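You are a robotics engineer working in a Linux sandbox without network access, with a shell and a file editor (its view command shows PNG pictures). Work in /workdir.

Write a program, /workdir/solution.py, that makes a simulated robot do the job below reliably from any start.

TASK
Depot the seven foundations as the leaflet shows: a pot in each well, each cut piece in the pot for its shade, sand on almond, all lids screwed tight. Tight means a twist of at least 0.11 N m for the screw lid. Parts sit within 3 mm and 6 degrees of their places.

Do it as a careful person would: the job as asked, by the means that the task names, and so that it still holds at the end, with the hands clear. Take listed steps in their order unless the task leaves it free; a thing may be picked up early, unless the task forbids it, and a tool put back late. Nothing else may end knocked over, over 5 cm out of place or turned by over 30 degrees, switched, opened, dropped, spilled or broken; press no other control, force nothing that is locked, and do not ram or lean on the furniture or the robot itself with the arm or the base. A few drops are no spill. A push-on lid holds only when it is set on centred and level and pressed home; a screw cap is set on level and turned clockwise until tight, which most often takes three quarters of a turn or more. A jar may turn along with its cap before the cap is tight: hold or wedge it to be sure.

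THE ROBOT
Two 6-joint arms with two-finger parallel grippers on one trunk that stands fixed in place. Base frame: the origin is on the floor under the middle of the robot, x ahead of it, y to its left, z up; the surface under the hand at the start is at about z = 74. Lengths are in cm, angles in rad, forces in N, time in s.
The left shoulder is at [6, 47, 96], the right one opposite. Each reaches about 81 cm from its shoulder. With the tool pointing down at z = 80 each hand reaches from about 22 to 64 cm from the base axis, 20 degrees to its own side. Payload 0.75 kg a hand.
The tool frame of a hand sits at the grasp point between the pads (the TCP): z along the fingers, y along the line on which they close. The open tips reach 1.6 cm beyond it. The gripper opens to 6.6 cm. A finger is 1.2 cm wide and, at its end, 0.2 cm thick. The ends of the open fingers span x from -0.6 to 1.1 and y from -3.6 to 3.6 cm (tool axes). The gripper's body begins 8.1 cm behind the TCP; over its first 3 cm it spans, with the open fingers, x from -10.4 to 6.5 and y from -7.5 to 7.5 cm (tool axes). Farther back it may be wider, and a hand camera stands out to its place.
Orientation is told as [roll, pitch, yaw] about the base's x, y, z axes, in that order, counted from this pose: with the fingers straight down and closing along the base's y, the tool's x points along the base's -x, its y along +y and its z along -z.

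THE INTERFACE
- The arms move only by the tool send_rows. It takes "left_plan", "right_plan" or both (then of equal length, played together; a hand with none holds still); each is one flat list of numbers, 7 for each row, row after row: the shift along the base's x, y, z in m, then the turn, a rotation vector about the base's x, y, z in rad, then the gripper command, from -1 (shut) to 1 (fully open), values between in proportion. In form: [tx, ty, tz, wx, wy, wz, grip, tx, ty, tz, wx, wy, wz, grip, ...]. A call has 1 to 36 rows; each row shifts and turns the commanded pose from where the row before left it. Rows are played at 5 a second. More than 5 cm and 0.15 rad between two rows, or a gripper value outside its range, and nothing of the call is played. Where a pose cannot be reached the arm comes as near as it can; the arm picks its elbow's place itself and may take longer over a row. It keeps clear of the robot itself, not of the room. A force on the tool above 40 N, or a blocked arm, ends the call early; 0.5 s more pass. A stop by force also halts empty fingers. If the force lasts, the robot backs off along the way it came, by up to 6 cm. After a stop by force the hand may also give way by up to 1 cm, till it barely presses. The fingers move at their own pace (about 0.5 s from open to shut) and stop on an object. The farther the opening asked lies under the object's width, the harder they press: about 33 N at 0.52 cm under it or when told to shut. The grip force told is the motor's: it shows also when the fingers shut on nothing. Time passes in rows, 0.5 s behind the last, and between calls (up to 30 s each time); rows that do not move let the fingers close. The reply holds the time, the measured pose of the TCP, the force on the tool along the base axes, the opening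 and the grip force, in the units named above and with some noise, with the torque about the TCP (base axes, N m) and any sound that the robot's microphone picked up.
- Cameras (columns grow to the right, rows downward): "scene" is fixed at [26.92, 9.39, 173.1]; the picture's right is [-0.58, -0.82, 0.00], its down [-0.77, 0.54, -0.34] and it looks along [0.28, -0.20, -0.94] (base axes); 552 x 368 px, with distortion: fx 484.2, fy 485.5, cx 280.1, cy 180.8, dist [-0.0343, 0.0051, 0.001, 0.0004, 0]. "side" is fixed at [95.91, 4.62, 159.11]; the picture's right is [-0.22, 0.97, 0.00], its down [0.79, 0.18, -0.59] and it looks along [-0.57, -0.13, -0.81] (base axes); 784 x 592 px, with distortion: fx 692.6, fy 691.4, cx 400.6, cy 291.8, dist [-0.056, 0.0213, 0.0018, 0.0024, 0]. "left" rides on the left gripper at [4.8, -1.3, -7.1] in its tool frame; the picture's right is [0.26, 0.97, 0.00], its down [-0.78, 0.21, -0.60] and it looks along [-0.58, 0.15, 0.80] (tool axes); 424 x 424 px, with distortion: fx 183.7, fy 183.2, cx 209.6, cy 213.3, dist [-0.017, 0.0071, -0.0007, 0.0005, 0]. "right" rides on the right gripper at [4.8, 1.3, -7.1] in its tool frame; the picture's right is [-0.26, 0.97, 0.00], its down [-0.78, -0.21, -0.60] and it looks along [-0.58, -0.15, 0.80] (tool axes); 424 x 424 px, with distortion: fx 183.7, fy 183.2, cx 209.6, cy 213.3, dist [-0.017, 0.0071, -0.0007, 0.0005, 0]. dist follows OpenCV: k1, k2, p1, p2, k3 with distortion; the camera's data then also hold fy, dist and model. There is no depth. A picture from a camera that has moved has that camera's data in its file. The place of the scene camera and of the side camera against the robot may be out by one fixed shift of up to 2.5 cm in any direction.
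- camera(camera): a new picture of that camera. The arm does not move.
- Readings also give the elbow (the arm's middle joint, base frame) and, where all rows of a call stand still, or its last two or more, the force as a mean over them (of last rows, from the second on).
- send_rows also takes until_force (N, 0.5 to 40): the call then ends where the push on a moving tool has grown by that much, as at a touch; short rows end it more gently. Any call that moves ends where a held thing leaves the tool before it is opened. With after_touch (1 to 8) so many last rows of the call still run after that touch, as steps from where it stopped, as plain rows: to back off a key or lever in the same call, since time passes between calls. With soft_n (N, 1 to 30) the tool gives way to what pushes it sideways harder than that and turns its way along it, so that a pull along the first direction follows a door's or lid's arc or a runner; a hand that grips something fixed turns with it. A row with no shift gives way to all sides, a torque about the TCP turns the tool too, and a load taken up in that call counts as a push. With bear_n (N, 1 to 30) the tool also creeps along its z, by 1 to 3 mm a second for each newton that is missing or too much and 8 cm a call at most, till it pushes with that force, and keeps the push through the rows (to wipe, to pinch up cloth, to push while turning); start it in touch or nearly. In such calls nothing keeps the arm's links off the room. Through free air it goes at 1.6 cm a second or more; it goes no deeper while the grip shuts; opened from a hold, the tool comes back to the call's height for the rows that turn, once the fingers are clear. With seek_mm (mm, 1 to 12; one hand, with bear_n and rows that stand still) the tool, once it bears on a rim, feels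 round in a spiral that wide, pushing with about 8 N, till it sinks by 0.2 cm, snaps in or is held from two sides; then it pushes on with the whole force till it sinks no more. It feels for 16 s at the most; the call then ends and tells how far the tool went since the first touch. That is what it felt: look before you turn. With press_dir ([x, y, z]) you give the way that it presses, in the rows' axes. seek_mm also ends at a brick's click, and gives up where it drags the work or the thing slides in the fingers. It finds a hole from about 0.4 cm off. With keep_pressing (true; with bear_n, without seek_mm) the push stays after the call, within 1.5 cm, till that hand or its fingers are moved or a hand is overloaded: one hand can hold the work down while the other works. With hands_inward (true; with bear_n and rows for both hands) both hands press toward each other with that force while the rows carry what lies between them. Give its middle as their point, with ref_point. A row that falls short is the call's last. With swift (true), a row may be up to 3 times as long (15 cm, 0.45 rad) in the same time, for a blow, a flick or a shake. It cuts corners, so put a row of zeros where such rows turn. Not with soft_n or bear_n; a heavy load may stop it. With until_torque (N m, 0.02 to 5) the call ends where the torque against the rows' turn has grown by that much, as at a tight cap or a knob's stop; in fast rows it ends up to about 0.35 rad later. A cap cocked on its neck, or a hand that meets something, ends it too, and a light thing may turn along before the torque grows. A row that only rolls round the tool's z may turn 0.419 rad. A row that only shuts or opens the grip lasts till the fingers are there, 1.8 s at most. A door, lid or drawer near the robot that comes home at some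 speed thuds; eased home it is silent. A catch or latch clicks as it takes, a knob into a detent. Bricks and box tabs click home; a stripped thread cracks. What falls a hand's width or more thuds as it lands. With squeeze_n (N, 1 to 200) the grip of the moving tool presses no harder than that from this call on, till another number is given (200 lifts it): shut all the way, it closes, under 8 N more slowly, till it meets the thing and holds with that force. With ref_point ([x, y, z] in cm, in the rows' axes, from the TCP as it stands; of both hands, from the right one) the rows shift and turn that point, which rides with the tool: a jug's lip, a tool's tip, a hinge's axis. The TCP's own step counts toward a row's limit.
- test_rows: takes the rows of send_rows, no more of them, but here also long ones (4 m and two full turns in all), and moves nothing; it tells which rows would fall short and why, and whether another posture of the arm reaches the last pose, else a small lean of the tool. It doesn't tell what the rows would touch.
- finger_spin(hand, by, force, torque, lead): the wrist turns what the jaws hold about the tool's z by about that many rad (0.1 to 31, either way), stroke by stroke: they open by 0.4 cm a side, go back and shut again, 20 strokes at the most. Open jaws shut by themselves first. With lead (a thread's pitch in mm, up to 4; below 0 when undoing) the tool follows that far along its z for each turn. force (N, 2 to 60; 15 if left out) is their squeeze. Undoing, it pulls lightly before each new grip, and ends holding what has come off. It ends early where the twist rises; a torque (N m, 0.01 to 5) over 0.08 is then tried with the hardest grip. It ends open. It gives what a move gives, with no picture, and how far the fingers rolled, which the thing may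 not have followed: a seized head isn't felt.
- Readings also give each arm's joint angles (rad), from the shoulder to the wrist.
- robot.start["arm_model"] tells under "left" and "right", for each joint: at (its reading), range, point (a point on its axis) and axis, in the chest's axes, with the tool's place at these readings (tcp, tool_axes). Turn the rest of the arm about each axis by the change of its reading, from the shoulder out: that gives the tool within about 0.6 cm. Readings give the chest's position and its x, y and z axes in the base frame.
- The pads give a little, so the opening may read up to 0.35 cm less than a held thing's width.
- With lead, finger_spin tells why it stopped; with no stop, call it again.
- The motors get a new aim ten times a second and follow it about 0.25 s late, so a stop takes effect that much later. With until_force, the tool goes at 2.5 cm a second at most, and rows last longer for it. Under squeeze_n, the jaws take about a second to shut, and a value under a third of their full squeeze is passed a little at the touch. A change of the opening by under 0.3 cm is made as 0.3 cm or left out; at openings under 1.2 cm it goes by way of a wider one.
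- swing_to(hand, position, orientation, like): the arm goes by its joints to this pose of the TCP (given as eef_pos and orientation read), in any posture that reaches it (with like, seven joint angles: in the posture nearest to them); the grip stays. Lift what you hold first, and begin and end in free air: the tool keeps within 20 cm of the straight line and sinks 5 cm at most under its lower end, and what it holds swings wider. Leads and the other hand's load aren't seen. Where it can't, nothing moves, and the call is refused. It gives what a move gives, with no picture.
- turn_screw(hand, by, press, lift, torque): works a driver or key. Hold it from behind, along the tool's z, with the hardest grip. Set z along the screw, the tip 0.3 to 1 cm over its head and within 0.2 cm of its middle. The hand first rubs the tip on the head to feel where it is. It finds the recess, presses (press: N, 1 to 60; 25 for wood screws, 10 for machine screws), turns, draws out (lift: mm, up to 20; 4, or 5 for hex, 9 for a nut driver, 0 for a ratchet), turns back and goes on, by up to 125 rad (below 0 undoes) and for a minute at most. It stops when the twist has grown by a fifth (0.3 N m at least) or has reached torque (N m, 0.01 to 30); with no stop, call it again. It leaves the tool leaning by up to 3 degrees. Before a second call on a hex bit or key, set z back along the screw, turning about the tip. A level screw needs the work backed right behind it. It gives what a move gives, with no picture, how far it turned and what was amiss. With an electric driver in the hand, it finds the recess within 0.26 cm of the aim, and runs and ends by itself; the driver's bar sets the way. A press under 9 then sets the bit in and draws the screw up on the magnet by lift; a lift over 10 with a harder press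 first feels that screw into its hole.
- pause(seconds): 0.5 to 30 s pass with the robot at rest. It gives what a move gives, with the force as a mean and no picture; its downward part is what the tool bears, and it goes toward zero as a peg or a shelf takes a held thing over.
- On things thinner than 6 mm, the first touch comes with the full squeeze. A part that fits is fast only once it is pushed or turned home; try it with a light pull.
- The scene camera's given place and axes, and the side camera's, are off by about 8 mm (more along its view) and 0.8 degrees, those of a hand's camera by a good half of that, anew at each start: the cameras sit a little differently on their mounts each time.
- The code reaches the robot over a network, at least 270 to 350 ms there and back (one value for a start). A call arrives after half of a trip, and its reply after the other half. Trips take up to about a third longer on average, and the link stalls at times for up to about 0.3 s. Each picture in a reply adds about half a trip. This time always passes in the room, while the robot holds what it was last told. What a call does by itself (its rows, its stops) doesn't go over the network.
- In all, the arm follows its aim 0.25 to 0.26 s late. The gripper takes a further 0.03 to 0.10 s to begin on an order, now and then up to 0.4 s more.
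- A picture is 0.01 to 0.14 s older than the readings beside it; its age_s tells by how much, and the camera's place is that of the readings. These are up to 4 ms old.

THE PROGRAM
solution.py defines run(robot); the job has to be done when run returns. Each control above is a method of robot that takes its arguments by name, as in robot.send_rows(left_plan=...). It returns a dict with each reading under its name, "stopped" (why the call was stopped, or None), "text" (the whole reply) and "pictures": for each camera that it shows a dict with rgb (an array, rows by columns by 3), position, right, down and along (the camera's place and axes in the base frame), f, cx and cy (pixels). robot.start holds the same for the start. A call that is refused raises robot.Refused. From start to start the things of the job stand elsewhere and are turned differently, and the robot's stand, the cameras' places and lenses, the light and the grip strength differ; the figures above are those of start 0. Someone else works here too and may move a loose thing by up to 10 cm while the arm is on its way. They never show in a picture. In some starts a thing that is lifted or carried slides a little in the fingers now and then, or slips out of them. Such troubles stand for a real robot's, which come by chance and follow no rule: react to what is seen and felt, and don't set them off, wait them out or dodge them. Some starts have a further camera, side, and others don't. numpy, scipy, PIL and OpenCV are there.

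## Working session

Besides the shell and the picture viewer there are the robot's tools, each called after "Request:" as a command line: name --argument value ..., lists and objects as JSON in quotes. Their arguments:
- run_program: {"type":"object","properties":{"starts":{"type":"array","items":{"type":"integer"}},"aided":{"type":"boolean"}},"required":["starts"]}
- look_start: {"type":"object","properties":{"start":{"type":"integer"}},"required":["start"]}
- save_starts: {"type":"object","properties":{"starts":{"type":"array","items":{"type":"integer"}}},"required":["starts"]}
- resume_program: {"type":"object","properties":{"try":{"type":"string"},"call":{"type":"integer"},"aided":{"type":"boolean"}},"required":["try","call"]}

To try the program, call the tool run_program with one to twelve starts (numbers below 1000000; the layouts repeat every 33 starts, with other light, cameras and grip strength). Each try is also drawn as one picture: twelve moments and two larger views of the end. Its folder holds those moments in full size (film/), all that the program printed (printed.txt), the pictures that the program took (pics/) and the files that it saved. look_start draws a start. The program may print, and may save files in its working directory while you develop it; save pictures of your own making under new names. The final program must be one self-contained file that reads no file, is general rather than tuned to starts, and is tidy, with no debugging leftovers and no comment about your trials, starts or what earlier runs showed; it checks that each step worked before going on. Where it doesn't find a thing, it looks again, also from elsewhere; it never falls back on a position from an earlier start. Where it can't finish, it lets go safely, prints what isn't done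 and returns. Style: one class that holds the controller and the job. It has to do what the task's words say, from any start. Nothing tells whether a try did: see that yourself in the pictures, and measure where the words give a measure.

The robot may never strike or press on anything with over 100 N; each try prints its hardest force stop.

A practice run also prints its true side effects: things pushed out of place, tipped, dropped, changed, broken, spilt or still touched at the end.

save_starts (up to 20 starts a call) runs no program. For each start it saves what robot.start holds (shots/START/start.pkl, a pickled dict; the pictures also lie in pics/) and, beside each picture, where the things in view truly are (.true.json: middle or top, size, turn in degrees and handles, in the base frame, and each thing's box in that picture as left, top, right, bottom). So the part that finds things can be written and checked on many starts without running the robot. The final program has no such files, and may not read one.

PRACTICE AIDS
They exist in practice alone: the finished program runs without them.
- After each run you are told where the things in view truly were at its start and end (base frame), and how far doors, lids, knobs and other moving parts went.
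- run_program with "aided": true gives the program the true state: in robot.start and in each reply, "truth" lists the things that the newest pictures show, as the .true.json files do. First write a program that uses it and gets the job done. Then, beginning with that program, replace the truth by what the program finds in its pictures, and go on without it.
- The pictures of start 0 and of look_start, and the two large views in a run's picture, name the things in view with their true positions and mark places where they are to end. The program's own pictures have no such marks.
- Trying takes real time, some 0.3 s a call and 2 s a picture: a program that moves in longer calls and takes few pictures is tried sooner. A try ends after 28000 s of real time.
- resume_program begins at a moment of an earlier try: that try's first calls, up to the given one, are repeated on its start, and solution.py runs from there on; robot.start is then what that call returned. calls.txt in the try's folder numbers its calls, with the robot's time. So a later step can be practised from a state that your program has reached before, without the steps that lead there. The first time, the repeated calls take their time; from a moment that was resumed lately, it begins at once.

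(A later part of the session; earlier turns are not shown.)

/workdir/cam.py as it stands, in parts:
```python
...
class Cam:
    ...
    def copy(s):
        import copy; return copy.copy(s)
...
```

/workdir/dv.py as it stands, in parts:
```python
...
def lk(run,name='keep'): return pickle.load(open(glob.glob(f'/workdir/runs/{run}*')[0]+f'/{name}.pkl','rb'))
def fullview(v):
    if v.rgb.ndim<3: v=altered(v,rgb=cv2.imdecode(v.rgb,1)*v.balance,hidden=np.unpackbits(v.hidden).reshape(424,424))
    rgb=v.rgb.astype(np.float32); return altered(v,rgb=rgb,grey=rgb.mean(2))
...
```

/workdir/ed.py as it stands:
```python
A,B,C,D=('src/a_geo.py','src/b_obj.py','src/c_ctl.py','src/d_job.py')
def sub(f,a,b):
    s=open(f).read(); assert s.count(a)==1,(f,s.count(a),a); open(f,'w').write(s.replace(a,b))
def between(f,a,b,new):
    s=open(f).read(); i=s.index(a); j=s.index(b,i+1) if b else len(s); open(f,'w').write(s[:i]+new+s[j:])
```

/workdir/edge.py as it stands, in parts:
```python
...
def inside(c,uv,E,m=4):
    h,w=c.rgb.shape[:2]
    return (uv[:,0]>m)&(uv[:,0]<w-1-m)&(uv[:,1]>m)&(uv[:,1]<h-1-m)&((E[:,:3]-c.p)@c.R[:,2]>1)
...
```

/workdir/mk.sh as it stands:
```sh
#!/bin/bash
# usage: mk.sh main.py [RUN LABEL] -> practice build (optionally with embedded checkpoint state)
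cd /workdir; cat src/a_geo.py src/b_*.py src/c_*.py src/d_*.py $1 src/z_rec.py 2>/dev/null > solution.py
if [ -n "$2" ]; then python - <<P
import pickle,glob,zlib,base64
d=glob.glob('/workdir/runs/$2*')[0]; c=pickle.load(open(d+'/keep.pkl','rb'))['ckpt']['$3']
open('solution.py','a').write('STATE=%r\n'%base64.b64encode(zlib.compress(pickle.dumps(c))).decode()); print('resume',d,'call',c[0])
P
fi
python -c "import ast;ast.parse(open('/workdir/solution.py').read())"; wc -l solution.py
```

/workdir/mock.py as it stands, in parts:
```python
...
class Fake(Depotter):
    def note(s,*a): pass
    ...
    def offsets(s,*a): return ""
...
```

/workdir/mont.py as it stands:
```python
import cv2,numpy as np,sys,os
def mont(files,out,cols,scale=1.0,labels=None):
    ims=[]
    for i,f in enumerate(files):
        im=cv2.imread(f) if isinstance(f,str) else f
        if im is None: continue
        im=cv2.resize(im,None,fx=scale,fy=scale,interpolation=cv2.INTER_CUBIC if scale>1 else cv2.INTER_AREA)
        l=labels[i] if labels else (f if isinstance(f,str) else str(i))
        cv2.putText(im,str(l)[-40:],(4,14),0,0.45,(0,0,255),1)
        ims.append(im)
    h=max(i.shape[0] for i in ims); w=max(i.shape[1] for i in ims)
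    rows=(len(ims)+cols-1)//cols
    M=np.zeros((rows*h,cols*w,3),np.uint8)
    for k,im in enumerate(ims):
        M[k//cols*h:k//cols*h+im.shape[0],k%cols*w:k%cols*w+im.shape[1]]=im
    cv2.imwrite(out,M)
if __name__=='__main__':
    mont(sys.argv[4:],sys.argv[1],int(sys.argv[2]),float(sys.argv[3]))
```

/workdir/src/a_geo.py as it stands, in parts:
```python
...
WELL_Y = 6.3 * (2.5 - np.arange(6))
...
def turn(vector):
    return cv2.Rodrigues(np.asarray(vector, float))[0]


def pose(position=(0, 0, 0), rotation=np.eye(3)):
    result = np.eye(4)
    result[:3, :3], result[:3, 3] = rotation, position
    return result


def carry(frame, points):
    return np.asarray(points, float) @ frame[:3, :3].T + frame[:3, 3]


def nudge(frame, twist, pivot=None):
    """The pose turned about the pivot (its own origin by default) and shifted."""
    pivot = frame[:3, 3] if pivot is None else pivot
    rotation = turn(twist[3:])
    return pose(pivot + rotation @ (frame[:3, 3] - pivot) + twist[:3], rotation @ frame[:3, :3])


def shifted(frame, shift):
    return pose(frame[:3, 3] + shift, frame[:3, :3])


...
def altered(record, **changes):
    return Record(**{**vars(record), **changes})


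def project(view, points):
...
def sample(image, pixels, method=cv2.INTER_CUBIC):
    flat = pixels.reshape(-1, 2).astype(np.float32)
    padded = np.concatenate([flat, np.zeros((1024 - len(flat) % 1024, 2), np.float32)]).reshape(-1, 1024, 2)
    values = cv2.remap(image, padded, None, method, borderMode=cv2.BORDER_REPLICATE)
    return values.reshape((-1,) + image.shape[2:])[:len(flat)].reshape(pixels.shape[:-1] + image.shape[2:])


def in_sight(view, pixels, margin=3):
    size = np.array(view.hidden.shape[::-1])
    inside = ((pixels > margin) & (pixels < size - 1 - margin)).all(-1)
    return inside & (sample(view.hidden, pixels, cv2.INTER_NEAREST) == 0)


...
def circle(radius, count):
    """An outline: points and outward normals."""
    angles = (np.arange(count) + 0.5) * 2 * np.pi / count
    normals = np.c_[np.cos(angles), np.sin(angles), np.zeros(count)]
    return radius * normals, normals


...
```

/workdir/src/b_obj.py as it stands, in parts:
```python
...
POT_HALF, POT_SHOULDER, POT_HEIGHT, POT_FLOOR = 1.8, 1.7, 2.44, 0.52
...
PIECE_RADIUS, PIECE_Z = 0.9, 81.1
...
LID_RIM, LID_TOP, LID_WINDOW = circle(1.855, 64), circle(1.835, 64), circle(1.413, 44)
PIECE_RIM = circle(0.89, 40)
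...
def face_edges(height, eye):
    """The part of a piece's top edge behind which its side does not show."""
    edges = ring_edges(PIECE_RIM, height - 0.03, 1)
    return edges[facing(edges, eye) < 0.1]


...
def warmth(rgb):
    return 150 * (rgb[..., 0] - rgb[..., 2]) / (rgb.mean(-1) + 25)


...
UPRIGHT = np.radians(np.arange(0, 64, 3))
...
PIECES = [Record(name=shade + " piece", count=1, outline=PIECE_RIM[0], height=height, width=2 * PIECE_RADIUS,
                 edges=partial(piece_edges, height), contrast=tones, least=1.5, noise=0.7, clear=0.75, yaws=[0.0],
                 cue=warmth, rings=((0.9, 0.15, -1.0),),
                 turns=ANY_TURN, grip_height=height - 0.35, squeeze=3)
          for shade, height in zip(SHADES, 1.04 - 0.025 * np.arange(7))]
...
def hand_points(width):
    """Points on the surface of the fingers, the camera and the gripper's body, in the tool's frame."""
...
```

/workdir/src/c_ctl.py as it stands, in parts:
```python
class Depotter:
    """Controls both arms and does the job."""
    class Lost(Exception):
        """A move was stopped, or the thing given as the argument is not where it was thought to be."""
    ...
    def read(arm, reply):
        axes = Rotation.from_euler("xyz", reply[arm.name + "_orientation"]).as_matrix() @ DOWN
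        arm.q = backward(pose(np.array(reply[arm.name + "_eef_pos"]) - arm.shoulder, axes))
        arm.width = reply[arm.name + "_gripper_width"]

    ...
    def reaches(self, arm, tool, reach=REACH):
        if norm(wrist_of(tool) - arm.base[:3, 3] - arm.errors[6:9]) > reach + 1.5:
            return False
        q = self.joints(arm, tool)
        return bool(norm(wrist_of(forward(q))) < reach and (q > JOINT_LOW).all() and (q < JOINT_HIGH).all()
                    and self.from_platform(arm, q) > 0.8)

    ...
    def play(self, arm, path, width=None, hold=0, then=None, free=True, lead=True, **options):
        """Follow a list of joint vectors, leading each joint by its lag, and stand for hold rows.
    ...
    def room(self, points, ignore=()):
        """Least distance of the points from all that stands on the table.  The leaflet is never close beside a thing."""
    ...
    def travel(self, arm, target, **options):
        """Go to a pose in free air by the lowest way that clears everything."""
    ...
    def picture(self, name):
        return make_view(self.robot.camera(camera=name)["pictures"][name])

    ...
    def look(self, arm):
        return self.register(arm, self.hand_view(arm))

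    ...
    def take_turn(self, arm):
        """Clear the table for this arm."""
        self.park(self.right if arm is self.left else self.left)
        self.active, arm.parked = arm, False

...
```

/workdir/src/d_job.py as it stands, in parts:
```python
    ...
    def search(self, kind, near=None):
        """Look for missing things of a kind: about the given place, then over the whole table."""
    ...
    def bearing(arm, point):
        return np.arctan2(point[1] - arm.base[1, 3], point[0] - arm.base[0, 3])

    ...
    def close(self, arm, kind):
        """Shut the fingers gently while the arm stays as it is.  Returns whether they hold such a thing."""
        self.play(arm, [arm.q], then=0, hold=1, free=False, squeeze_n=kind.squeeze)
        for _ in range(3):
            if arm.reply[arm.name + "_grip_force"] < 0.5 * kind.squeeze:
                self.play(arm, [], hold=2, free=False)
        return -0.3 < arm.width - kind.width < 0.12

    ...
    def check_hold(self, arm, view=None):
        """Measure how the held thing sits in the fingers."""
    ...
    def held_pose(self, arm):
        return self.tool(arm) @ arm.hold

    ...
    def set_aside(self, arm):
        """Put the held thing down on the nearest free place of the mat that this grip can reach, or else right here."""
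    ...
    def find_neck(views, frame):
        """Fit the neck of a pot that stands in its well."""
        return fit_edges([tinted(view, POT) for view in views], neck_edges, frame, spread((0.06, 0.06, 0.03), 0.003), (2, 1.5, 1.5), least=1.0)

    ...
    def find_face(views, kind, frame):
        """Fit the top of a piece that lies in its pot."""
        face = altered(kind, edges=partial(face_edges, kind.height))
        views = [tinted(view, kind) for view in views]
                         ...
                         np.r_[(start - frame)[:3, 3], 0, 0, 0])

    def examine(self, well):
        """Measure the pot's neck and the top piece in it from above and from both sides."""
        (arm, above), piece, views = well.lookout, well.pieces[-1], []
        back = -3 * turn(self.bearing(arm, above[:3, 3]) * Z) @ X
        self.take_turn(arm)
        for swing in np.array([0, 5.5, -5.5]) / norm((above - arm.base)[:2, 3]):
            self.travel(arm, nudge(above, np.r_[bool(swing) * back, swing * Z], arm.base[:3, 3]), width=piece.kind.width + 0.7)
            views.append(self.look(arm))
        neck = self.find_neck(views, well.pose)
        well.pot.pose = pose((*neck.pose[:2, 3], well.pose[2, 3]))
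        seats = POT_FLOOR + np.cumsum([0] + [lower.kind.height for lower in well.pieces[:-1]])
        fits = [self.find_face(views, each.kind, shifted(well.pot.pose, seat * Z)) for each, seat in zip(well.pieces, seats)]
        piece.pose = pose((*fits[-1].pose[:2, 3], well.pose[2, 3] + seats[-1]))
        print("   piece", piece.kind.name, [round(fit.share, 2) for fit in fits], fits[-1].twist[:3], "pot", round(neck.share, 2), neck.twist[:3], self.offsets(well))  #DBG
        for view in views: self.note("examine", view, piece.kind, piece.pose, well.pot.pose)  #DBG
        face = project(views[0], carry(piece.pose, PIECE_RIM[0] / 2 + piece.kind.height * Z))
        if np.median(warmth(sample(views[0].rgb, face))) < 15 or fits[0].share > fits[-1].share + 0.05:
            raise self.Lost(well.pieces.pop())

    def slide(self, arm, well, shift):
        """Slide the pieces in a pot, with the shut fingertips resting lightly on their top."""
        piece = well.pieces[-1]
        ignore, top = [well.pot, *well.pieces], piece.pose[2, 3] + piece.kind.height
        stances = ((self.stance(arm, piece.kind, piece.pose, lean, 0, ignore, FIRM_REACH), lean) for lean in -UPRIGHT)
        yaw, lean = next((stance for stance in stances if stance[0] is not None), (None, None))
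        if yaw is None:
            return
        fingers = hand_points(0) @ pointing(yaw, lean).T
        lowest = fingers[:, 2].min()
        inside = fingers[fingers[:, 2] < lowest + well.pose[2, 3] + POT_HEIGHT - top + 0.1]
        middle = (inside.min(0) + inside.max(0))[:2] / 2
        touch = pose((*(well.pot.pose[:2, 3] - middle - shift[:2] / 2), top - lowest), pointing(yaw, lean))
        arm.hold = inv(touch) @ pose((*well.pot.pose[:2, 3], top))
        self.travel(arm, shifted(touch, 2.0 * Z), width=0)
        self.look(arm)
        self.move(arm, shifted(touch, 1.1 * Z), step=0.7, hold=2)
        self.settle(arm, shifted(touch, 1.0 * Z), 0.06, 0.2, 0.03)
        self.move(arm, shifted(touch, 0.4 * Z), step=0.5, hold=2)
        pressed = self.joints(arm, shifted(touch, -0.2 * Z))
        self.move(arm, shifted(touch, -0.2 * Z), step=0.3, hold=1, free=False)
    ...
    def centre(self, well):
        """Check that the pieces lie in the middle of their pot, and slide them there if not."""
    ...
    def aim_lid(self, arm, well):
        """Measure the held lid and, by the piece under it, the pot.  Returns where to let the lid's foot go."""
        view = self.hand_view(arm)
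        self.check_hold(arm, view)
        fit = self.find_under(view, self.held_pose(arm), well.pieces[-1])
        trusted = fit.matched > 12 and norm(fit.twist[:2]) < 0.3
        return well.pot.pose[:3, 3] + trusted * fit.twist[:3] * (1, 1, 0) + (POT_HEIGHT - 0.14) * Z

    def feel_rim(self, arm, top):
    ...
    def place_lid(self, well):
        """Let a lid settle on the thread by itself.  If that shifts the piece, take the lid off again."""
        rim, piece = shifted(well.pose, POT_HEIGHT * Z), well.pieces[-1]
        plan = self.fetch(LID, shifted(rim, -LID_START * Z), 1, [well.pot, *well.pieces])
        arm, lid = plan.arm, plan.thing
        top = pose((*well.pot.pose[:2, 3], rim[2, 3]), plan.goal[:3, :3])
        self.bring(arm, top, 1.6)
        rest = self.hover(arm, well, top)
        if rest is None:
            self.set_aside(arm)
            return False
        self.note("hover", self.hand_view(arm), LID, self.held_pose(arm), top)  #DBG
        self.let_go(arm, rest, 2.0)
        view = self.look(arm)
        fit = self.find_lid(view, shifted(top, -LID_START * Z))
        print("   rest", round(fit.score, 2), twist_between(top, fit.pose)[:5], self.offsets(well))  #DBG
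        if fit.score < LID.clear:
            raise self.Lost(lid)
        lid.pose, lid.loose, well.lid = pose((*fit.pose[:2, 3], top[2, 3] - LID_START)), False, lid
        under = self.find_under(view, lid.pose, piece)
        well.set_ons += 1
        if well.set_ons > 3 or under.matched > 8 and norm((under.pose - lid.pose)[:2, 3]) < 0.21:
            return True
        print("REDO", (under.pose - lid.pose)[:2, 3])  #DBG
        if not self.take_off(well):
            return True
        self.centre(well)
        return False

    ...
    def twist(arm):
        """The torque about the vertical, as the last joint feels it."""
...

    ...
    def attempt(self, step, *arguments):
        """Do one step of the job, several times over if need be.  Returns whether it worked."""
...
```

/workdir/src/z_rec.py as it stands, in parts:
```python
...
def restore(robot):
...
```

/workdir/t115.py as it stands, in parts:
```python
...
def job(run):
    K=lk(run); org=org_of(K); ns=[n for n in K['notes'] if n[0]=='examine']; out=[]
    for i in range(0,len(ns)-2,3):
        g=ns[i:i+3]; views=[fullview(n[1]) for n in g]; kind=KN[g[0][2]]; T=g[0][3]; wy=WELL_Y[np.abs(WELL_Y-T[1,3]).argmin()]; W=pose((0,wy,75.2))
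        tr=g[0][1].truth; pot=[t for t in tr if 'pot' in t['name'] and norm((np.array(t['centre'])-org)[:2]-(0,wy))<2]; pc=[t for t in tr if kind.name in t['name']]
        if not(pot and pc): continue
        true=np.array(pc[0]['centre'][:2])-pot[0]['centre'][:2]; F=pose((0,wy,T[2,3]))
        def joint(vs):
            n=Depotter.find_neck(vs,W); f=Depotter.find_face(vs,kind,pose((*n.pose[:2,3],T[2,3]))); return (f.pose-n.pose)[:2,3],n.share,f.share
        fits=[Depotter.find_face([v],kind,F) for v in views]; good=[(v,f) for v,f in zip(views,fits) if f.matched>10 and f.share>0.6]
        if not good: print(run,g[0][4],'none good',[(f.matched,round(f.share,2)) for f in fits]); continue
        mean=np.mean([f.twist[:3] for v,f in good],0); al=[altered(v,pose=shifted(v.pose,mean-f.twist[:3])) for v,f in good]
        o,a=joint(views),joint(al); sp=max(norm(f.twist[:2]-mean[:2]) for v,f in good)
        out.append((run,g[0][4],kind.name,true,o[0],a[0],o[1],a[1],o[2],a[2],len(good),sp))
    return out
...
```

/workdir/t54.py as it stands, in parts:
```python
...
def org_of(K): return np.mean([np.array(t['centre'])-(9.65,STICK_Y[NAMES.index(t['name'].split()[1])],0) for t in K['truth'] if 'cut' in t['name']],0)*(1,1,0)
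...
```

```bash
cd /workdir; python - <<'E'
s=open('t115.py').read()
a=s.index("        fits=[Depotter"); b=s.index("        out.append")
s=s[:a]+"""        o=joint(views); c=[(o,3)]+[(joint(list(p)),2) for p in itertools.combinations(views,2)]
        a,good=max(c,key=lambda x:x[0][1]+x[0][2]+0.2*x[1]); good=[0]*good; sp=0.15*(len(good)<3)
"""+s[b:]
open('t116.py','w').write(s)
E
python t116.py; cat > t117.py <<'E'
from dv import *
K=lk('032_start131'); ns=[n for n in K['notes'] if n[0]=='examine']; print([(n[4],n[2][:4]) for n in ns][::3]); ims=[]
for n in [n for n in ns if n[4] in (353,)]:
    v=fullview(n[1]); im=np.clip(v.rgb,0,255).astype(np.uint8)[...,::-1].copy(); im[v.hidden>0]//=2
    E=face_edges(1.0,carry(inv(n[3]),v.pose[:3,3]))
    for u in project(v,carry(n[3],E[:,:3])): cv2.circle(im,tuple(u.round().astype(int).tolist()),0,(0,255,0),-1)
    ims.append(im)
cv2.imwrite('v/a.png',np.hstack(ims))
E
python t117.py
```

```text
144 old [ 0.03 -0.  ] [0.47 0.48] new [ 0.02 -0.  ] [0.43 0.44] shares [0.61 0.62 0.81 0.83] views [  0   0  17 127]
155 367 honey  [0.1 0. ] old [ 0.15 -0.12] new [ 0.14 -0.06] [0.61 0.71 0.72 0.89 2.   0.15]
155 387 honey  [0.1 0.1] old [0.14 0.05] new [0.13 0.04] [0.65 0.71 0.72 0.87 2.   0.15]
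155 460 sand p [-0.1 -0.1] old [ 0.11 -0.15] new [-0.06 -0.11] [0.46 0.63 0.57 0.65 2.   0.15]
155 1476 sand p [-0.4 -0.1] old [-0.35 -0.07] new [-0.35 -0.07] [0.58 0.65 0.68 0.87 2.   0.15]
149 370 honey  [-0.1  0.1] old [-0.05  0.13] new [-0.03  0.1 ] [0.51 0.56 0.69 0.88 2.   0.15]
149 391 honey  [0.  0.1] old [-0.04  0.05] new [-0.05  0.07] [0.57 0.59 0.7  0.96 2.   0.15]
149 1174 honey  [0.  0.1] old [0.15 0.03] new [0.06 0.12] [0.26 0.6  0.55 0.74 2.   0.15]
152 386 almond [0.  0.1] old [0.12 0.04] new [0.11 0.04] [0.67 0.66 0.63 0.89 2.   0.15]
156 536 cocoa  [-0.2 -0.2] old [-0.15 -0.24] new [-0.16 -0.26] [0.48 0.61 0.68 0.92 2.   0.15]
156 572 cocoa  [ 0.  -0.1] old [ 0.03 -0.  ] new [ 0.04 -0.04] [0.56 0.66 0.77 0.92 2.   0.15]
118 361 almond [-0.1  0.1] old [-0.12  0.02] new [-0.08  0.02] [0.54 0.58 0.56 0.79 2.   0.15]
115 373 honey  [-0.1  0. ] old [0.01 0.05] new [-0.    0.03] [0.7  0.81 0.77 0.9  2.   0.15]
115 676 chestn [-0.1 -0.1] old [-0.06 -0.12] new [-0.05 -0.12] [0.51 0.58 0.81 0.94 2.   0.15]
115 696 chestn [-0.1 -0.1] old [-0.06 -0.09] new [-0.04 -0.11] [0.5  0.61 0.85 0.96 2.   0.15]
141 237 cocoa  [0.  0.1] old [-0.02  0.13] new [-0.02  0.11] [0.68 0.72 0.77 0.93 2.   0.15]
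141 449 almond [-0.1  0. ] old [-0.05  0.15] new [-0.06 -0.04] [0.46 0.78 0.69 1.   2.   0.15]
141 469 almond [-0.1 -0.1] old [-0.05  0.  ] new [-0.01 -0.03] [0.67 0.81 0.82 1.   2.   0.15]
[(282, 'ches'), (305, 'ambe'), (331, 'toff'), (353, 'hone'), (369, 'hone'), (388, 'hone'), (405, 'hone'), (421, 'hone'), (463, 'almo'), (478, 'almo'), (499, 'sand')]
```

View /workdir/v/a.png

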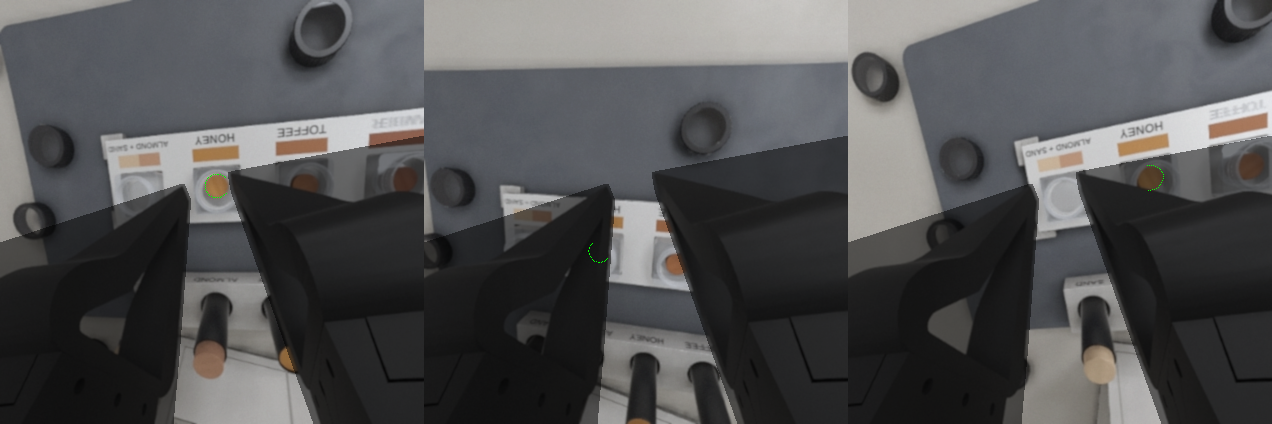

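```bash
cd /workdir; cat > t118.py <<'E'
import glob,re,numpy as np
R=[]
for f in glob.glob('runs/03[45]*/out.txt'):
    prev=''
    for l in open(f):
        m=re.match(r'\s+under (\S+) (\d+) \[(.*)\]',l)
        if m and prev.strip().startswith('hold'): R.append((float(m[1]),int(m[2]),np.hypot(*map(float,m[3].split()))))
        prev=l
R=np.array(R); print(len(R))
for a,b in ((0,.5),(.5,.6),(.6,.7),(.7,.8),(.8,.9),(.9,1.1)):
    s=R[(R[:,0]>=a)&(R[:,0]<b)]
    if len(s): print(a,b,len(s),np.percentile(s[:,1],[0,50,100]),np.percentile(s[:,2],[50,90,100]).round(2))
E
python t118.py
```

```text
371
0 0.5 3 [12. 15. 16.] [0.08 0.34 0.41]
0.5 0.6 13 [15. 19. 21.] [0.08 0.15 0.33]
0.6 0.7 17 [18. 21. 27.] [0.07 0.13 0.23]
0.7 0.8 31 [22. 26. 30.] [0.09 0.14 0.19]
0.8 0.9 74 [22. 28. 35.] [0.07 0.13 0.16]
0.9 1.1 233 [19. 29. 40.] [0.06 0.16 0.55]
```

```bash
cd /workdir; python - <<'E'
from ed import *
between(D,"    def examine(self, well):","    def slide(",'''    def look_round(self, well):
        """Views of a pot from above and from two sides where the fingers do not hide it."""
        arm, above = well.lookout
        width, neck = 2 * PIECE_RADIUS + 0.7, carry(well.pose, LID_RIM[0] + POT_HEIGHT * Z)
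        self.take_turn(arm)
        self.travel(arm, above, width=width)
        views = [self.look(arm)]
        sides = [tool for tool in (shifted(above, shift) for shift in circle(5.5, 16)[0])
                 if self.reaches(arm, tool) and self.room(carry(tool, hand_points(width))) > 0.8
                 and in_sight(views[0], project(altered(views[0], pose=tool @ arm.mount), neck)).mean() > 0.8]
        for tool in max(itertools.combinations(sides, 2), key=lambda pair: norm(pair[0] - pair[1]), default=sides):
            self.travel(arm, tool)
            views.append(self.look(arm))
        return views

    def fit_contents(self, views, well):
        """Fit a pot's neck, and the top of each piece in it as if none lay on it."""
        neck = self.find_neck(views, well.pose)
        seats = well.pose[2, 3] + POT_FLOOR + np.cumsum([0] + [lower.kind.height for lower in well.pieces[:-1]])
        faces = [self.find_face(views, piece.kind, pose((*neck.pose[:2, 3], seat))) for piece, seat in zip(well.pieces, seats)]
        return Record(neck=neck, faces=faces, seat=seats[-1], score=neck.share + faces[-1].share + 0.2 * len(views))

    def examine(self, well):
        """Measure a pot and the top piece in it, leaving out a view that disagrees with the others."""
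        piece, views = well.pieces[-1], self.look_round(well)
        fits = [self.fit_contents(some, well) for some in (views, *itertools.combinations(views, 2))]
        best = max(fits, key=lambda fit: fit.score)
        well.pot.pose, piece.pose = pose((*best.neck.pose[:2, 3], well.pose[2, 3])), pose((*best.faces[-1].pose[:2, 3], best.seat))
        print("   piece", piece.kind.name, len(views), [round(fit.score, 2) for fit in fits], [round(fit.share, 2) for fit in best.faces], (piece.pose - well.pot.pose)[:2, 3], "pot", best.neck.twist[:2], self.offsets(well))  #DBG
        for view in views: self.note("examine", view, piece.kind, piece.pose, well.pot.pose)  #DBG
        face = project(views[0], carry(piece.pose, PIECE_RIM[0] / 2 + piece.kind.height * Z))
        if np.median(warmth(sample(views[0].rgb, face))) < 15 or max(fit.faces[0].share for fit in fits) > best.faces[-1].share + 0.2:
            raise self.Lost(well.pieces.pop())

''')
sub(D,"""        trusted = fit.matched > 12 and norm(fit.twist[:2]) < 0.3
        return well.pot.pose[:3, 3] + trusted * fit.twist[:3] * (1, 1, 0) + (POT_HEIGHT - 0.14) * Z
""","""        shift = fit.twist[:3] * (1, 1, 0)
        if fit.share > 0.62 and fit.matched > 17 and norm((well.pot.pose - well.pose)[:3, 3] + shift) < 0.33:
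            for thing in (well.pot, *well.pieces):
                thing.pose = shifted(thing.pose, shift)
        return well.pot.pose[:3, 3] + (POT_HEIGHT - 0.14) * Z
""")
sub(D,"""        for _ in range(3):
            self.check_hold(arm)
            if not self.feel_rim""","""        for _ in range(2):
            self.check_hold(arm)
            if not self.feel_rim""")
sub(D,"""        if rest is None:
            self.set_aside(arm)
            return False
""","""        if rest is None:
            self.set_aside(arm)
            self.centre(well)
            return False
""")
sub(D,"for lean in -UPRIGHT)","for lean in UPRIGHT)")
E
cat > t119.py <<'E'
from t54 import *
# sand-missing check: saved views of an almond alone judged as if sand lay on it, and true sand views
d=Depotter.__new__(Depotter)
for run in sorted(r.split('/')[-1] for r in glob.glob('runs/035*')+glob.glob('runs/032*')):
    K=lk(run); ns=[n for n in K['notes'] if n[0]=='examine']; s=run[-3:]
    for i in range(0,len(ns)-2,3):
        g=ns[i:i+3]
        if g[0][2] not in('sand piece','almond piece'): continue
        views=[fullview(n[1]) for n in g]; w=Record(pose=pose((0,-15.75,75.2)),pieces=[Record(kind=k) for k in PIECES[5:]])
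        fits=[d.fit_contents(v,w) for v in (views,*itertools.combinations(views,2))]; b=max(fits,key=lambda f:f.score)
        s+=' | %s %.2f %.2f'%(g[0][2][:2],fits[0].faces[0].share-fits[0].faces[1].share,max(f.faces[0].share for f in fits)-b.faces[1].share)
    print(s)
E
python t119.py
```

```text
115 | al 0.24 0.24 | sa -0.28 -0.28 | sa -0.18 -0.18
118 | al 0.11 0.34 | al 0.21 0.29 | sa -0.49 -0.36 | sa -0.42 -0.30
121 | al 0.33 0.04 | sa -0.45 -0.36 | sa -0.47 -0.27 | sa -0.24 -0.13 | sa -0.11 0.05
127
131 | al -0.15 -0.15 | al 0.38 0.38 | sa -0.20 -0.20
141 | al 0.08 0.39 | al 0.26 0.44 | sa -0.45 -0.29 | sa -0.36 -0.26 | sa -0.32 -0.12 | sa -0.44 -0.34
149 | al 0.21 0.26 | sa -0.46 -0.31
152 | al 0.09 0.35 | al 0.14 0.29 | sa -0.28 -0.19
154 | al 0.35 0.37 | sa -0.41 -0.26
155 | al 0.22 0.37 | sa -0.16 -0.14 | sa -0.32 -0.31 | sa -0.46 -0.38 | sa -0.45 -0.27 | sa -0.47 -0.21
156 | al 0.28 0.39 | sa -0.41 -0.22
164 | al 0.16 0.19 | sa -0.47 -0.30
```

```bash
cd /workdir; python - <<'E'
from ed import *
sub(D,"max(fit.faces[0].share for fit in fits) > best.faces[-1].share + 0.2:","fits[0].faces[0].share > fits[0].faces[-1].share + 0.05:")
E
cat > e24.py <<'E'


TAIL = 70
def main(robot, keep):
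    d = restore(robot)
    for a in d.arms: d.read(a, robot.start)
    for well in d.wells[:2]:
        d.attempt(d.place_piece, well.due[0], well)
        for shift in ((0.25, 0, 0), (0, 0.25, 0), (-0.18, -0.18, 0))[:3 if well is d.wells[0] else 1]:
            print('FORCE', shift); d.slide(well.lookout[0], well, np.array(shift)); d.centre(well)
E
./mk.sh e24.py 035_start154 pots
```

```text
resume /workdir/runs/035_start154 call 184
1849 solution.py
```

Request:
resume_program --try "035_start154" --call 184 --aided true

```text
start 154: the program ran to its end; ended at 891 s after 238 calls; force stops 0; side effects: none; picture: runs/036_start154/film.png
truly, at the start (base frame, cm): square pot middle [46.1, 20.5, 75.2], turned 5.0 degrees; square pot middle [60.3, 7.2, 76.0], turned 132.0 degrees; square pot middle [42.5, -4.3, 76.0], turned 90.0 degrees; square pot middle [67.1, 10.4, 75.7], turned -92.0 degrees; square pot middle [38.1, -19.0, 76.0], turned -21.0 degrees; square pot middle [35.8, 2.8, 75.6], turned -146.0 degrees; cut cocoa piece middle [62.6, -0.5, 81.6], turned -90.0 degrees; cut chestnut piece middle [62.6, -5.5, 81.5], turned -90.0 degrees; cut amber piece middle [62.6, -10.5, 81.5], turned -90.0 degrees; cut toffee piece middle [62.6, -15.5, 81.5], turned -90.0 degrees; cut honey piece middle [62.6, -20.5, 81.5], turned -90.0 degrees; cut almond piece middle [62.6, -25.5, 81.5], turned -90.0 degrees; cut sand piece middle [62.6, -30.5, 81.5], turned -90.0 degrees; screw lid middle [66.2, -47.5, 74.5], turned -124.0 degrees; screw lid middle [53.9, -38.4, 75.3], turned -179.0 degrees; screw lid middle [48.2, -39.8, 75.3], turned -90.0 degrees
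truly, at the end (base frame, cm): square pot middle [53.0, 0.3, 76.4], turned 0.0 degrees; square pot middle [53.0, -12.2, 76.4], turned 90.0 degrees; square pot middle [53.0, -24.9, 76.4], turned 0.0 degrees; square pot middle [53.0, -6.0, 76.4], turned 180.0 degrees; square pot middle [53.0, -31.2, 76.4], turned -90.0 degrees; square pot middle [53.0, -18.5, 76.4], turned 180.0 degrees; cut cocoa piece middle [53.0, 0.3, 76.2], turned -103.0 degrees; cut chestnut piece middle [53.0, -6.0, 76.2], turned -109.0 degrees; cut amber piece middle [62.6, -10.5, 81.5], turned -90.0 degrees; cut toffee piece middle [62.6, -15.5, 81.5], turned -90.0 degrees; cut honey piece middle [62.6, -20.5, 81.5], turned -90.0 degrees; cut almond piece middle [62.6, -25.5, 81.5], turned -90.0 degrees; cut sand piece middle [62.6, -30.5, 81.5], turned -90.0 degrees; screw lid middle [66.2, -47.5, 74.5], turned -124.0 degrees; screw lid middle [53.9, -38.4, 75.3], turned -179.0 degrees; screw lid middle [48.2, -39.8, 75.3], turned -90.0 degrees
5, 5.4] shift [0.25 0.   0.  ]
      slid 6 [0.01 0.08 0.06] [-1.7, -1.8, 5.7] call 220
   piece cocoa piece 3 [2.19, 1.86, 2.03, 2.04] [0.95] [0.07 0.19] pot [0.05 0.04] TRUE 0,1
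      touch 33 [0.09 0.   0.17] [-9.3, -9.3, 5.5] shift [-0.07 -0.19 -0.  ]
      slid 7 [-0.   -0.03  0.03] [0.1, -0.5, 7.3] call 243
   piece cocoa piece 3 [2.16, 2.01, 2.06, 2.05] [0.86] [0.04 0.11] pot [-0.02 -0.07] TRUE 1,1
FORCE (0, 0.25, 0)
      touch 33 [0.17 0.2  0.41] [-1.5, -2.3, 4.8] shift [0.   0.25 0.  ]
      slid 8 [-0.07  0.03  0.03] [-0.1, -2.0, 7.0] call 265
   piece cocoa piece 3 [2.13, 2.0, 1.99, 2.04] [0.89] [0.04 0.12] pot [0.08 0.07] TRUE 0,1
      touch 33 [0.08 0.12 0.14] [-2.6, -3.5, 8.0] shift [-0.04 -0.12 -0.  ]
      slid 6 [-0.03  0.    0.03] [-2.7, -0.7, 9.2] call 289
   piece cocoa piece 3 [2.24, 2.1, 2.04, 2.02] [0.99] [0.11 0.18] pot [-0.02 -0.02] TRUE 1,1
      touch 33 [0.04 0.05 0.18] [-0.2, 0.1, 5.6] shift [-0.11 -0.18 -0.  ]
      slid 5 [-0.01 -0.01  0.02] [-2.6, -2.5, 6.6] call 306
   piece cocoa piece 3 [2.25, 1.95, 2.08, 2.09] [0.97] [-0.    0.03] pot [-0.03 -0.04] TRUE 0,0
FORCE (-0.18, -0.18, 0)
      touch 33 [0.16 0.15 0.38] [-3.8, -3.4, 6.4] shift [-0.18 -0.18  0.  ]
      slid 2 [-0.01 -0.04  0.21] [-4.2, -4.2, 6.0] call 327
   piece cocoa piece 3 [2.17, 1.98, 2.06, 1.99] [0.93] [-0.04 -0.01] pot [-0.01  0.  ] TRUE -1,0
pick chestnut piece right -40 [ 9.6 10.  81.1] call 335
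   sight 1.26 [ 0.04 -0.02 -0.03] 137
   grip 1.73 2.7 [-0.06 -0.   -0.06] 56.6
   hold 1.41 [ 0.04 -0.01 -0.  ]
   hold 1.53 [ 0.04 -0.01 -0.  ]
   at [-0.03  0.01 -0.43 -0.    0.    0.  ] tries 2 call 353
   let go [-0.01 -0.04  0.01  0.    0.    0.  ] 2.52 0.1
   piece chestnut piece 3 [2.19, 1.97, 2.02, 2.03] [0.95] [-0.12 -0.07] pot [0.03 0.09] TRUE -1,-1
      touch 18 [-0.06  0.    0.09] [-8.0, -7.7, 5.1] shift [ 0.12  0.07 -0.  ]
      slid 1 [-0.02 -0.03 -0.02] [-8.1, -7.0, 3.5] call 371
   piece chestnut piece 3 [2.12, 2.02, 1.93, 1.99] [0.85] [0.05 0.11] pot [0.04 0.06] TRUE 1,1
FORCE (0.25, 0, 0)
      touch 21 [0.15 0.08 0.23] [-5.7, -4.9, 5.4] shift [0.25 0.   0.  ]
      slid 6 [ 0.02 -0.08  0.04] [3.9, 6.2, 8.8] call 392
   piece chestnut piece 3 [2.16, 1.99, 1.97, 1.97] [0.9] [0.21 0.11] pot [ 0.02 -0.02] TRUE 2,1
      touch 21 [0.1  0.14 0.17] [-1.5, -0.9, 6.1] shift [-0.21 -0.11 -0.  ]
      slid 7 [-0.03  0.    0.07] [0.2, 0.1, 7.6] call 415
   piece chestnut piece 3 [2.24, 2.03, 1.95, 1.97] [0.92] [0.1  0.01] pot [-0.03 -0.02] TRUE 0,0
```

```bash
cd /workdir; cat > t120.py <<'E'
import glob,re,numpy as np
np.set_printoptions(precision=2,suppress=True)
V=lambda s:np.array(list(map(float,s.split())))
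R=[]
for f in sorted(glob.glob('runs/03[256]*/out.txt')):
    L=open(f).read().split('\n'); new='036' in f
    def off(l):
        b=re.findall(r'\[([^\]]*)\]',l.split(' pot ')[0]); return V(b[-1])[:2]
    for i,l in enumerate(L):
        m=re.match(r'\s+touch (\S+) \[(.*?)\] \[.*\] shift \[(.*)\]',l)
        if m and 'slid' in L[i+1]:
            p=next(x for x in L[i::-1] if x.startswith('   piece')); n=next((x for x in L[i+1:i+5] if x.startswith('   piece')),None)
            if not n or 'sand' in n: continue
            t,s=V(m[2]),V(m[3])[:2]; rem=V(re.search(r'\[(.*?)\]',L[i+1])[1])[:2]
            R.append((float(m[1]),*t,*(s-rem),*(off(n)-off(p))))
R=np.array(R); ok=R[:,3]<0.3; print(len(R),ok.sum()); R=R[ok]
A=np.r_[np.c_[R[:,1],R[:,4]],np.c_[R[:,2],R[:,5]]]; b=np.r_[R[:,6],R[:,7]]
c=np.linalg.lstsq(A,b,rcond=None)[0]; print('press, slide gains',c,'rms',(A@c-b).std().round(3),'rms slide only',np.sqrt(((A[:,1]-b)**2).mean()).round(3)); print('mean touch',R[:,1:4].mean(0),R[:,1:4].std(0))
E
python t120.py
```

```text
58 52
press, slide gains [0.24 0.84] rms 0.084 rms slide only 0.092
mean touch [0.09 0.05 0.13] [0.06 0.08 0.04]
```

```bash
cd /workdir; python - <<'E'
from ed import *
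sub(D,"""        middle = (inside.min(0) + inside.max(0))[:2] / 2
""","""        middle = (inside.min(0) + inside.max(0) + 0.2 * turn(self.bearing(arm, piece.pose[:3, 3]) * Z) @ X)[:2] / 2
""")
E
grep -n "LOST.*held\|STOPPED.*\(left\|leav\|slip\)" runs/0[23]*/out.txt | cut -c1-230
```

```text
runs/020_start40/out.txt:145:      STOPPED stopped in row 3 (left hand): the force on the tool passed its limit at 48 N (the readings are from after the stop); the commanded pose is now the measured one 1.91
runs/020_start40/out.txt:147:      STOPPED stopped in row 6 (left hand): the force on the tool passed its limit at 46 N (the readings are from after the stop); the commanded pose is now the measured one 0.0
runs/020_start40/out.txt:156:      STOPPED stopped in row 6 (left hand): the held thing left the tool; the commanded pose is now the measured one 0.0
runs/020_start51/out.txt:91:LOST piece held [ 9.29 -0.3  83.14] call 242
runs/020_start62/out.txt:188:      STOPPED stopped in row 7 (left hand): the force on the tool passed its limit at 57 N (the readings are from after the stop); the commanded pose is now the measured one 4.98
runs/020_start62/out.txt:190:      STOPPED stopped in row 3 (left hand): the force on the tool passed its limit at 45 N (the readings are from after the stop); the commanded pose is now the measured one 5.77
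runs/020_start62/out.txt:192:      STOPPED stopped in row 3 (left hand): the force on the tool passed its limit at 83 N (the readings are from after the stop); the commanded pose is now the measured one 6.61
runs/020_start62/out.txt:193:      STOPPED stopped in row 2 (left hand): the force on the tool passed its limit at 51 N (the readings are from after the stop); the commanded pose is now the measured one 6.58
runs/020_start62/out.txt:194:      STOPPED stopped in row 2 (left hand): the force on the tool passed its limit at 50 N (the readings are from after the stop); the commanded pose is now the measured one 6.61
runs/020_start62/out.txt:195:      STOPPED stopped in row 2 (left hand): the force on the tool passed its limit at 52 N (the readings are from after the stop); the commanded pose is now the measured one 6.58
runs/020_start62/out.txt:198:      STOPPED stopped in row 2 (left hand): the force on the tool passed its limit at 52 N (the readings are from after the stop); the commanded pose is now the measured one 6.61
runs/020_start62/out.txt:200:      STOPPED stopped in row 2 (left hand): the force on the tool passed its limit at 61 N (the readings are from after the stop); the commanded pose is now the measured one 5.04
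runs/020_start62/out.txt:202:      STOPPED stopped in row 2 (left hand): the force on the tool passed its limit at 55 N (the readings are from after the stop); the commanded pose is now the measured one 5.85
runs/020_start62/out.txt:204:      STOPPED stopped in row 2 (left hand): the force on the tool passed its limit at 66 N (the readings are from after the stop); the commanded pose is now the measured one 6.61
runs/020_start62/out.txt:205:      STOPPED stopped in row 2 (left hand): the force on the tool passed its limit at 55 N (the readings are from after the stop); the commanded pose is now the measured one 6.61
runs/020_start62/out.txt:206:      STOPPED stopped in row 2 (left hand): the force on the tool passed its limit at 55 N (the readings are from after the stop); the commanded pose is now the measured one 6.61
runs/020_start62/out.txt:207:      STOPPED stopped in row 2 (left hand): the force on the tool passed its limit at 52 N (the readings are from after the stop); the commanded pose is now the measured one 6.61
runs/020_start62/out.txt:210:      STOPPED stopped in row 2 (left hand): the force on the tool passed its limit at 50 N (the readings are from after the stop); the commanded pose is now the measured one 6.61
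runs/020_start62/out.txt:212:      STOPPED stopped in row 2 (left hand): the force on the tool passed its limit at 44 N (the readings are from after the stop); the commanded pose is now the measured one 4.98
runs/020_start62/out.txt:214:      STOPPED stopped in row 1 (left hand): the force on the tool passed its limit at 48 N (the readings are from after the stop); the commanded pose is now the measured one 5.8
runs/020_start62/out.txt:216:      STOPPED stopped in row 2 (left hand): the force on the tool passed its limit at 48 N (the readings are from after the stop); the commanded pose is now the measured one 6.58
runs/020_start62/out.txt:217:      STOPPED stopped in row 1 (left hand): the force on the tool passed its limit at 48 N (the readings are from after the stop); the commanded pose is now the measured one 6.61
runs/020_start62/out.txt:228:      STOPPED stopped in row 5 (left hand): the force on the tool passed its limit at 43 N (the readings are from after the stop); the commanded pose is now the measured one 6.55
runs/020_start76/out.txt:20:      STOPPED stopped in row 17 (right hand): the held thing left the tool; the commanded pose is now the measured one 1.54
runs/020_start76/out.txt:21:LOST pot held [ -0.59 -15.03  81.46] call 42
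runs/026_start101/out.txt:112:      STOPPED stopped in row 1 (right hand): the held thing left the tool; the commanded pose is now the measured one 0.0 call 260
runs/026_start110/out.txt:35:      STOPPED stopped in row 7 (left hand): the held thing left the tool; the commanded pose is now the measured one 1.79 call 80
runs/026_start110/out.txt:36:LOST pot held [-13.9   10.68  79.26] call 80
runs/026_start111/out.txt:111:      STOPPED stopped in row 3 (right hand): the held thing left the tool; the commanded pose is now the measured one 0.0 call 272
runs/026_start111/out.txt:112:LOST toffee piece held [ 9.53 -0.05 85.15] call 272
runs/026_start114/out.txt:40:      STOPPED stopped in row 4 (right hand): the held thing left the tool; the commanded pose is now the measured one 2.07 call 94
runs/026_start114/out.txt:41:LOST pot held [-10.14  19.35  79.76] call 94
runs/032_start141/out.txt:34:      STOPPED stopped in row 5 (right hand): the held thing left the tool; the commanded pose is now the measured one 0.5 call 80
runs/032_start141/out.txt:35:LOST pot held [-7.98  0.54 79.8 ] call 80
runs/032_start141/out.txt:270:      STOPPED stopped in row 5 (right hand): the held thing left the tool; the commanded pose is now the measured one 0.0 call 847
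runs/032_start141/out.txt:271:LOST lid held [-5.55  2.25 82.18] call 847
```

```bash
cd /workdir; cat > t121.py <<'E'
from t54 import *
for run,n in (('020_start76',42),('026_start110',80),('026_start114',94),('032_start141',80),('032_start141',847)):
    K=lk(run); L=lk(run,'log'); org=org_of(K); print(run,n)
    kw=L[n-1][1]; s='left' if 'left_plan' in kw else 'right'; p=np.array(kw[s+'_plan']).reshape(-1,7); print('  rows',len(p),100*p[:,:3].sum(0),'maxrow',100*norm(p[:,:3],axis=1).max(),'at',np.array(L[n-1][2][s+'_eef_pos'])-org)
    seen=set()
    for nm,kw,r in L[n:n+14]:
        for t in r.get('truth') or []:
            if ('pot' in t['name'] or 'lid' in t['name']) and norm((np.array(t['centre'])-L[n-1][2][s+'_eef_pos'])[:2])<9:
                k=(t['name'],tuple((np.array(t['centre'])-org).round(0).tolist()),round(t['centre'][2],1),t['tilt'])
                if k not in seen: seen.add(k); print('   ',k)
E
python t121.py; sed -n 30,42p runs/032_start141/out.txt | cut -c1-140; sed -n 264,280p runs/032_start141/out.txt | cut -c1-140
```

```text
020_start76 42
  rows 22 [ 12.75 -18.21  -1.06] maxrow 2.5183926243349317 at [ -0.46 -14.86  81.23]
    ('square pot', (-3.0, -12.0, 77.0), 77.1, 0)
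026_start110 80
  rows 14 [  5.   -17.59  -0.07] maxrow 2.1726941800446746 at [-13.99  10.29  78.91]
    ('square pot', (-16.0, 15.0, 76.0), 75.8, 19)
026_start114 94
  rows 4 [0.06 0.21 3.02] maxrow 2.443133234189245 at [-10.06  19.26  79.5 ]
    ('square pot', (-10.0, 19.0, 76.0), 76.0, 0)
032_start141 80
  rows 18 [ 12.34 -19.23  -0.45] maxrow 2.7154005229431624 at [-8.01  0.68 79.64]
    ('square pot', (-10.0, 4.0, 76.0), 76.0, 0)
032_start141 847
  rows 15 [-9.41 -0.29 -5.47] maxrow 3.2603834130359575 at [-5.6   2.43 82.09]
    ('square pot', (-1.0, 3.0, 77.0), 77.1, 0)
    ('square pot', (0.0, -3.0, 76.0), 76.4, 0)
    ('square pot', (-0.0, 9.0, 76.0), 76.4, 0)
pick pot right 0 [-12.3   9.2  74.8] call 72
   sight 1.69 [-0.03 -0.03 -0.06] 248
   grip 3.56 12.1 [-0.16 -0.19 -0.38]
   hold 1.64 [ 0.04 -0.07  0.15 -0.01 -0.01 -0.  ] 166 [ 0.05 -0.02 -0.03]
      STOPPED stopped in row 5 (right hand): the held thing left the tool; the commanded pose is now the measured one 0.5 call 80
LOST pot held [-7.98  0.54 79.8 ] call 80
search pot right
found pot [-10.2   4.   74.8] 0 1.62 0.77
pick pot right 0 [-10.2   4.   74.8] call 90
   sight 1.74 [-0.01 -0.   -0.02] 244
   grip 3.56 11.8 [-0.03 -0.06  0.01]
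   hold 1.58 [ 0.03  0.03 -0.02  0.01 -0.01 -0.  ] 7 [ 0.06 -0.   -0.01]
   inserted [ 0.07 -0.03 -0.04  0.    0.   -0.  ]
   hover [-0.05  0.01 -0.06 -0.    0.    0.  ] tries 10 call 832
   let go [-0.05  0.01 -0.   -0.   -0.    0.01] 4.39 0.1
   rest 1.81 [ 0.03  0.13 -0.46  0.01 -0.01] TRUE -3,-3
   under 1.0 31 [-0.23 -0.06]
REDO [-0.32 -0.26]
      lid 1.59 [-0.05  0.    0.15  0.01 -0.01] TRUE -3,-3
      STOPPED stopped in row 5 (right hand): the held thing left the tool; the commanded pose is now the measured one 0.0 call 847
LOST lid held [-5.55  2.25 82.18] call 847
search lid right
found lid [ 17.8 -18.7  74. ] 0 0.83 0.49
pick lid right -28 [  2.1 -24.1  74.7] call 857
   sight 1.3 [-0.06 -0.13  0.12] 40
   grip 3.6 24.7 [-0.07 -0.02 -0.03]
   hold 1.63 [-0.01  0.02  0.    0.    0.    0.  ] 174 [ 0.04 -0.01  0.03]
   hold 1.45 [-0.01  0.02  0.   -0.    0.    0.  ] 158 [ 0. -0.  0.]
   under 0.22 7 [ 0.03 -0.  ]
   hover [ 0.34  0.3   1.32  0.02 -0.01 -0.  ] tries 0 call 868
```

```bash
cd /workdir; cat > e25.py <<'E'


TAIL = 1
SPOTS = [(-3, 3.5, 0.3), (-0.8, 0.9, 0.1), (-4.9, 0, 0.5), (0.2, 0.3, 0.5), (-1.5, -3.4, 0.2), (0, 0, 0)]
def main(robot, keep):
    d = restore(robot)
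    for a in d.arms: d.read(a, robot.start)
    plain = d.insert_pot
    def drop(arm, goal):
        k = 5 - int(np.abs(WELL_Y - goal[1, 3]).argmin())
        if SPOTS[k] is None: return plain(arm, goal)
        x, y, yaw = SPOTS[k]; SPOTS[k] = None
        d.travel(arm, nudge(goal, np.array([x, y, 3.6, 0, 0, yaw])) @ inv(arm.hold))
        print('=== DROP', k, d.held_pose(arm)[:3, 3], robot.n)
        held, arm.held = arm.held, None
        d.play(arm, [arm.q], width=6, hold=2, free=False); d.play(arm, [arm.q], width=0, hold=4, free=False); arm.held = held
        d.picture(arm.name); org = arm.shoulder - arm.base[:3, 3]
        print('    truly', [((np.array(t['centre']) - org).round(1).tolist(), t['tilt']) for t in robot.truth if 'pot' in t['name'] and norm((np.array(t['centre']) - org - goal[:3, 3])[:2]) < 9])
        raise d.Lost(held)
    d.insert_pot = drop
    for well in reversed(d.wells):
        print('=== RESULT', d.attempt(d.place_pot, well), robot.n)
E
./mk.sh e25.py 035_start149 ready
```

```text
resume /workdir/runs/035_start149 call 43
1861 solution.py
```

Request:
resume_program --try "035_start149" --call 43 --aided true

```text
start 149: the program ran to its end; ended at 1056 s after 408 calls; force stops 0; side effects: none; picture: runs/037_start149/film.png
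truly, at the start (base frame, cm): square pot middle [56.8, 18.8, 76.0], turned -86.0 degrees; square pot middle [44.6, 21.3, 76.0], turned 80.0 degrees; square pot middle [54.9, 27.3, 75.2], turned -21.0 degrees; square pot middle [37.1, 22.9, 75.9], turned 149.0 degrees; square pot middle [32.1, 10.5, 75.8], turned 82.0 degrees; square pot middle [30.6, -9.9, 75.6], turned -110.0 degrees; cut cocoa piece middle [57.6, 9.5, 81.6], turned -90.0 degrees; cut chestnut piece middle [57.6, 4.5, 81.5], turned -90.0 degrees; cut amber piece middle [57.6, -0.5, 81.5], turned -90.0 degrees; cut toffee piece middle [57.6, -5.5, 81.5], turned -90.0 degrees; cut honey piece middle [57.6, -10.5, 81.5], turned -90.0 degrees; cut almond piece middle [57.6, -15.5, 81.5], turned -90.0 degrees; cut sand piece middle [57.6, -20.5, 81.5], turned -90.0 degrees; screw lid middle [56.7, -25.9, 75.3], turned 105.0 degrees; screw lid middle [50.0, -29.8, 75.3], turned -90.0 degrees; screw lid middle [44.8, -29.1, 75.3], turned -90.0 degrees
truly, at the end (base frame, cm): square pot middle [47.9, -8.6, 76.4], turned -180.0 degrees; square pot middle [48.0, -2.4, 76.4], turned -180.0 degrees; square pot middle [47.9, 10.3, 76.4], turned 0.0 degrees; square pot middle [47.9, 4.0, 76.4], turned -89.0 degrees; square pot middle [48.0, -14.9, 76.4], turned 0.0 degrees; square pot middle [47.9, -21.2, 76.4], turned -178.0 degrees; cut cocoa piece middle [57.6, 9.5, 81.6], turned -90.0 degrees; cut chestnut piece middle [57.6, 4.5, 81.5], turned -90.0 degrees; cut amber piece middle [57.6, -0.5, 81.5], turned -90.0 degrees; cut toffee piece middle [57.6, -5.5, 81.5], turned -90.0 degrees; cut honey piece middle [57.6, -10.5, 81.5], turned -90.0 degrees; cut almond piece middle [57.6, -15.5, 81.5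], turned -90.0 degrees; cut sand piece middle [57.6, -20.5, 81.5], turned -90.0 degrees; screw lid middle [56.7, -25.9, 75.3], turned 105.0 degrees; screw lid middle [50.0, -29.8, 75.3], turned -90.0 degrees; screw lid middle [44.8, -29.1, 75.3], turned -89.0 degrees
```

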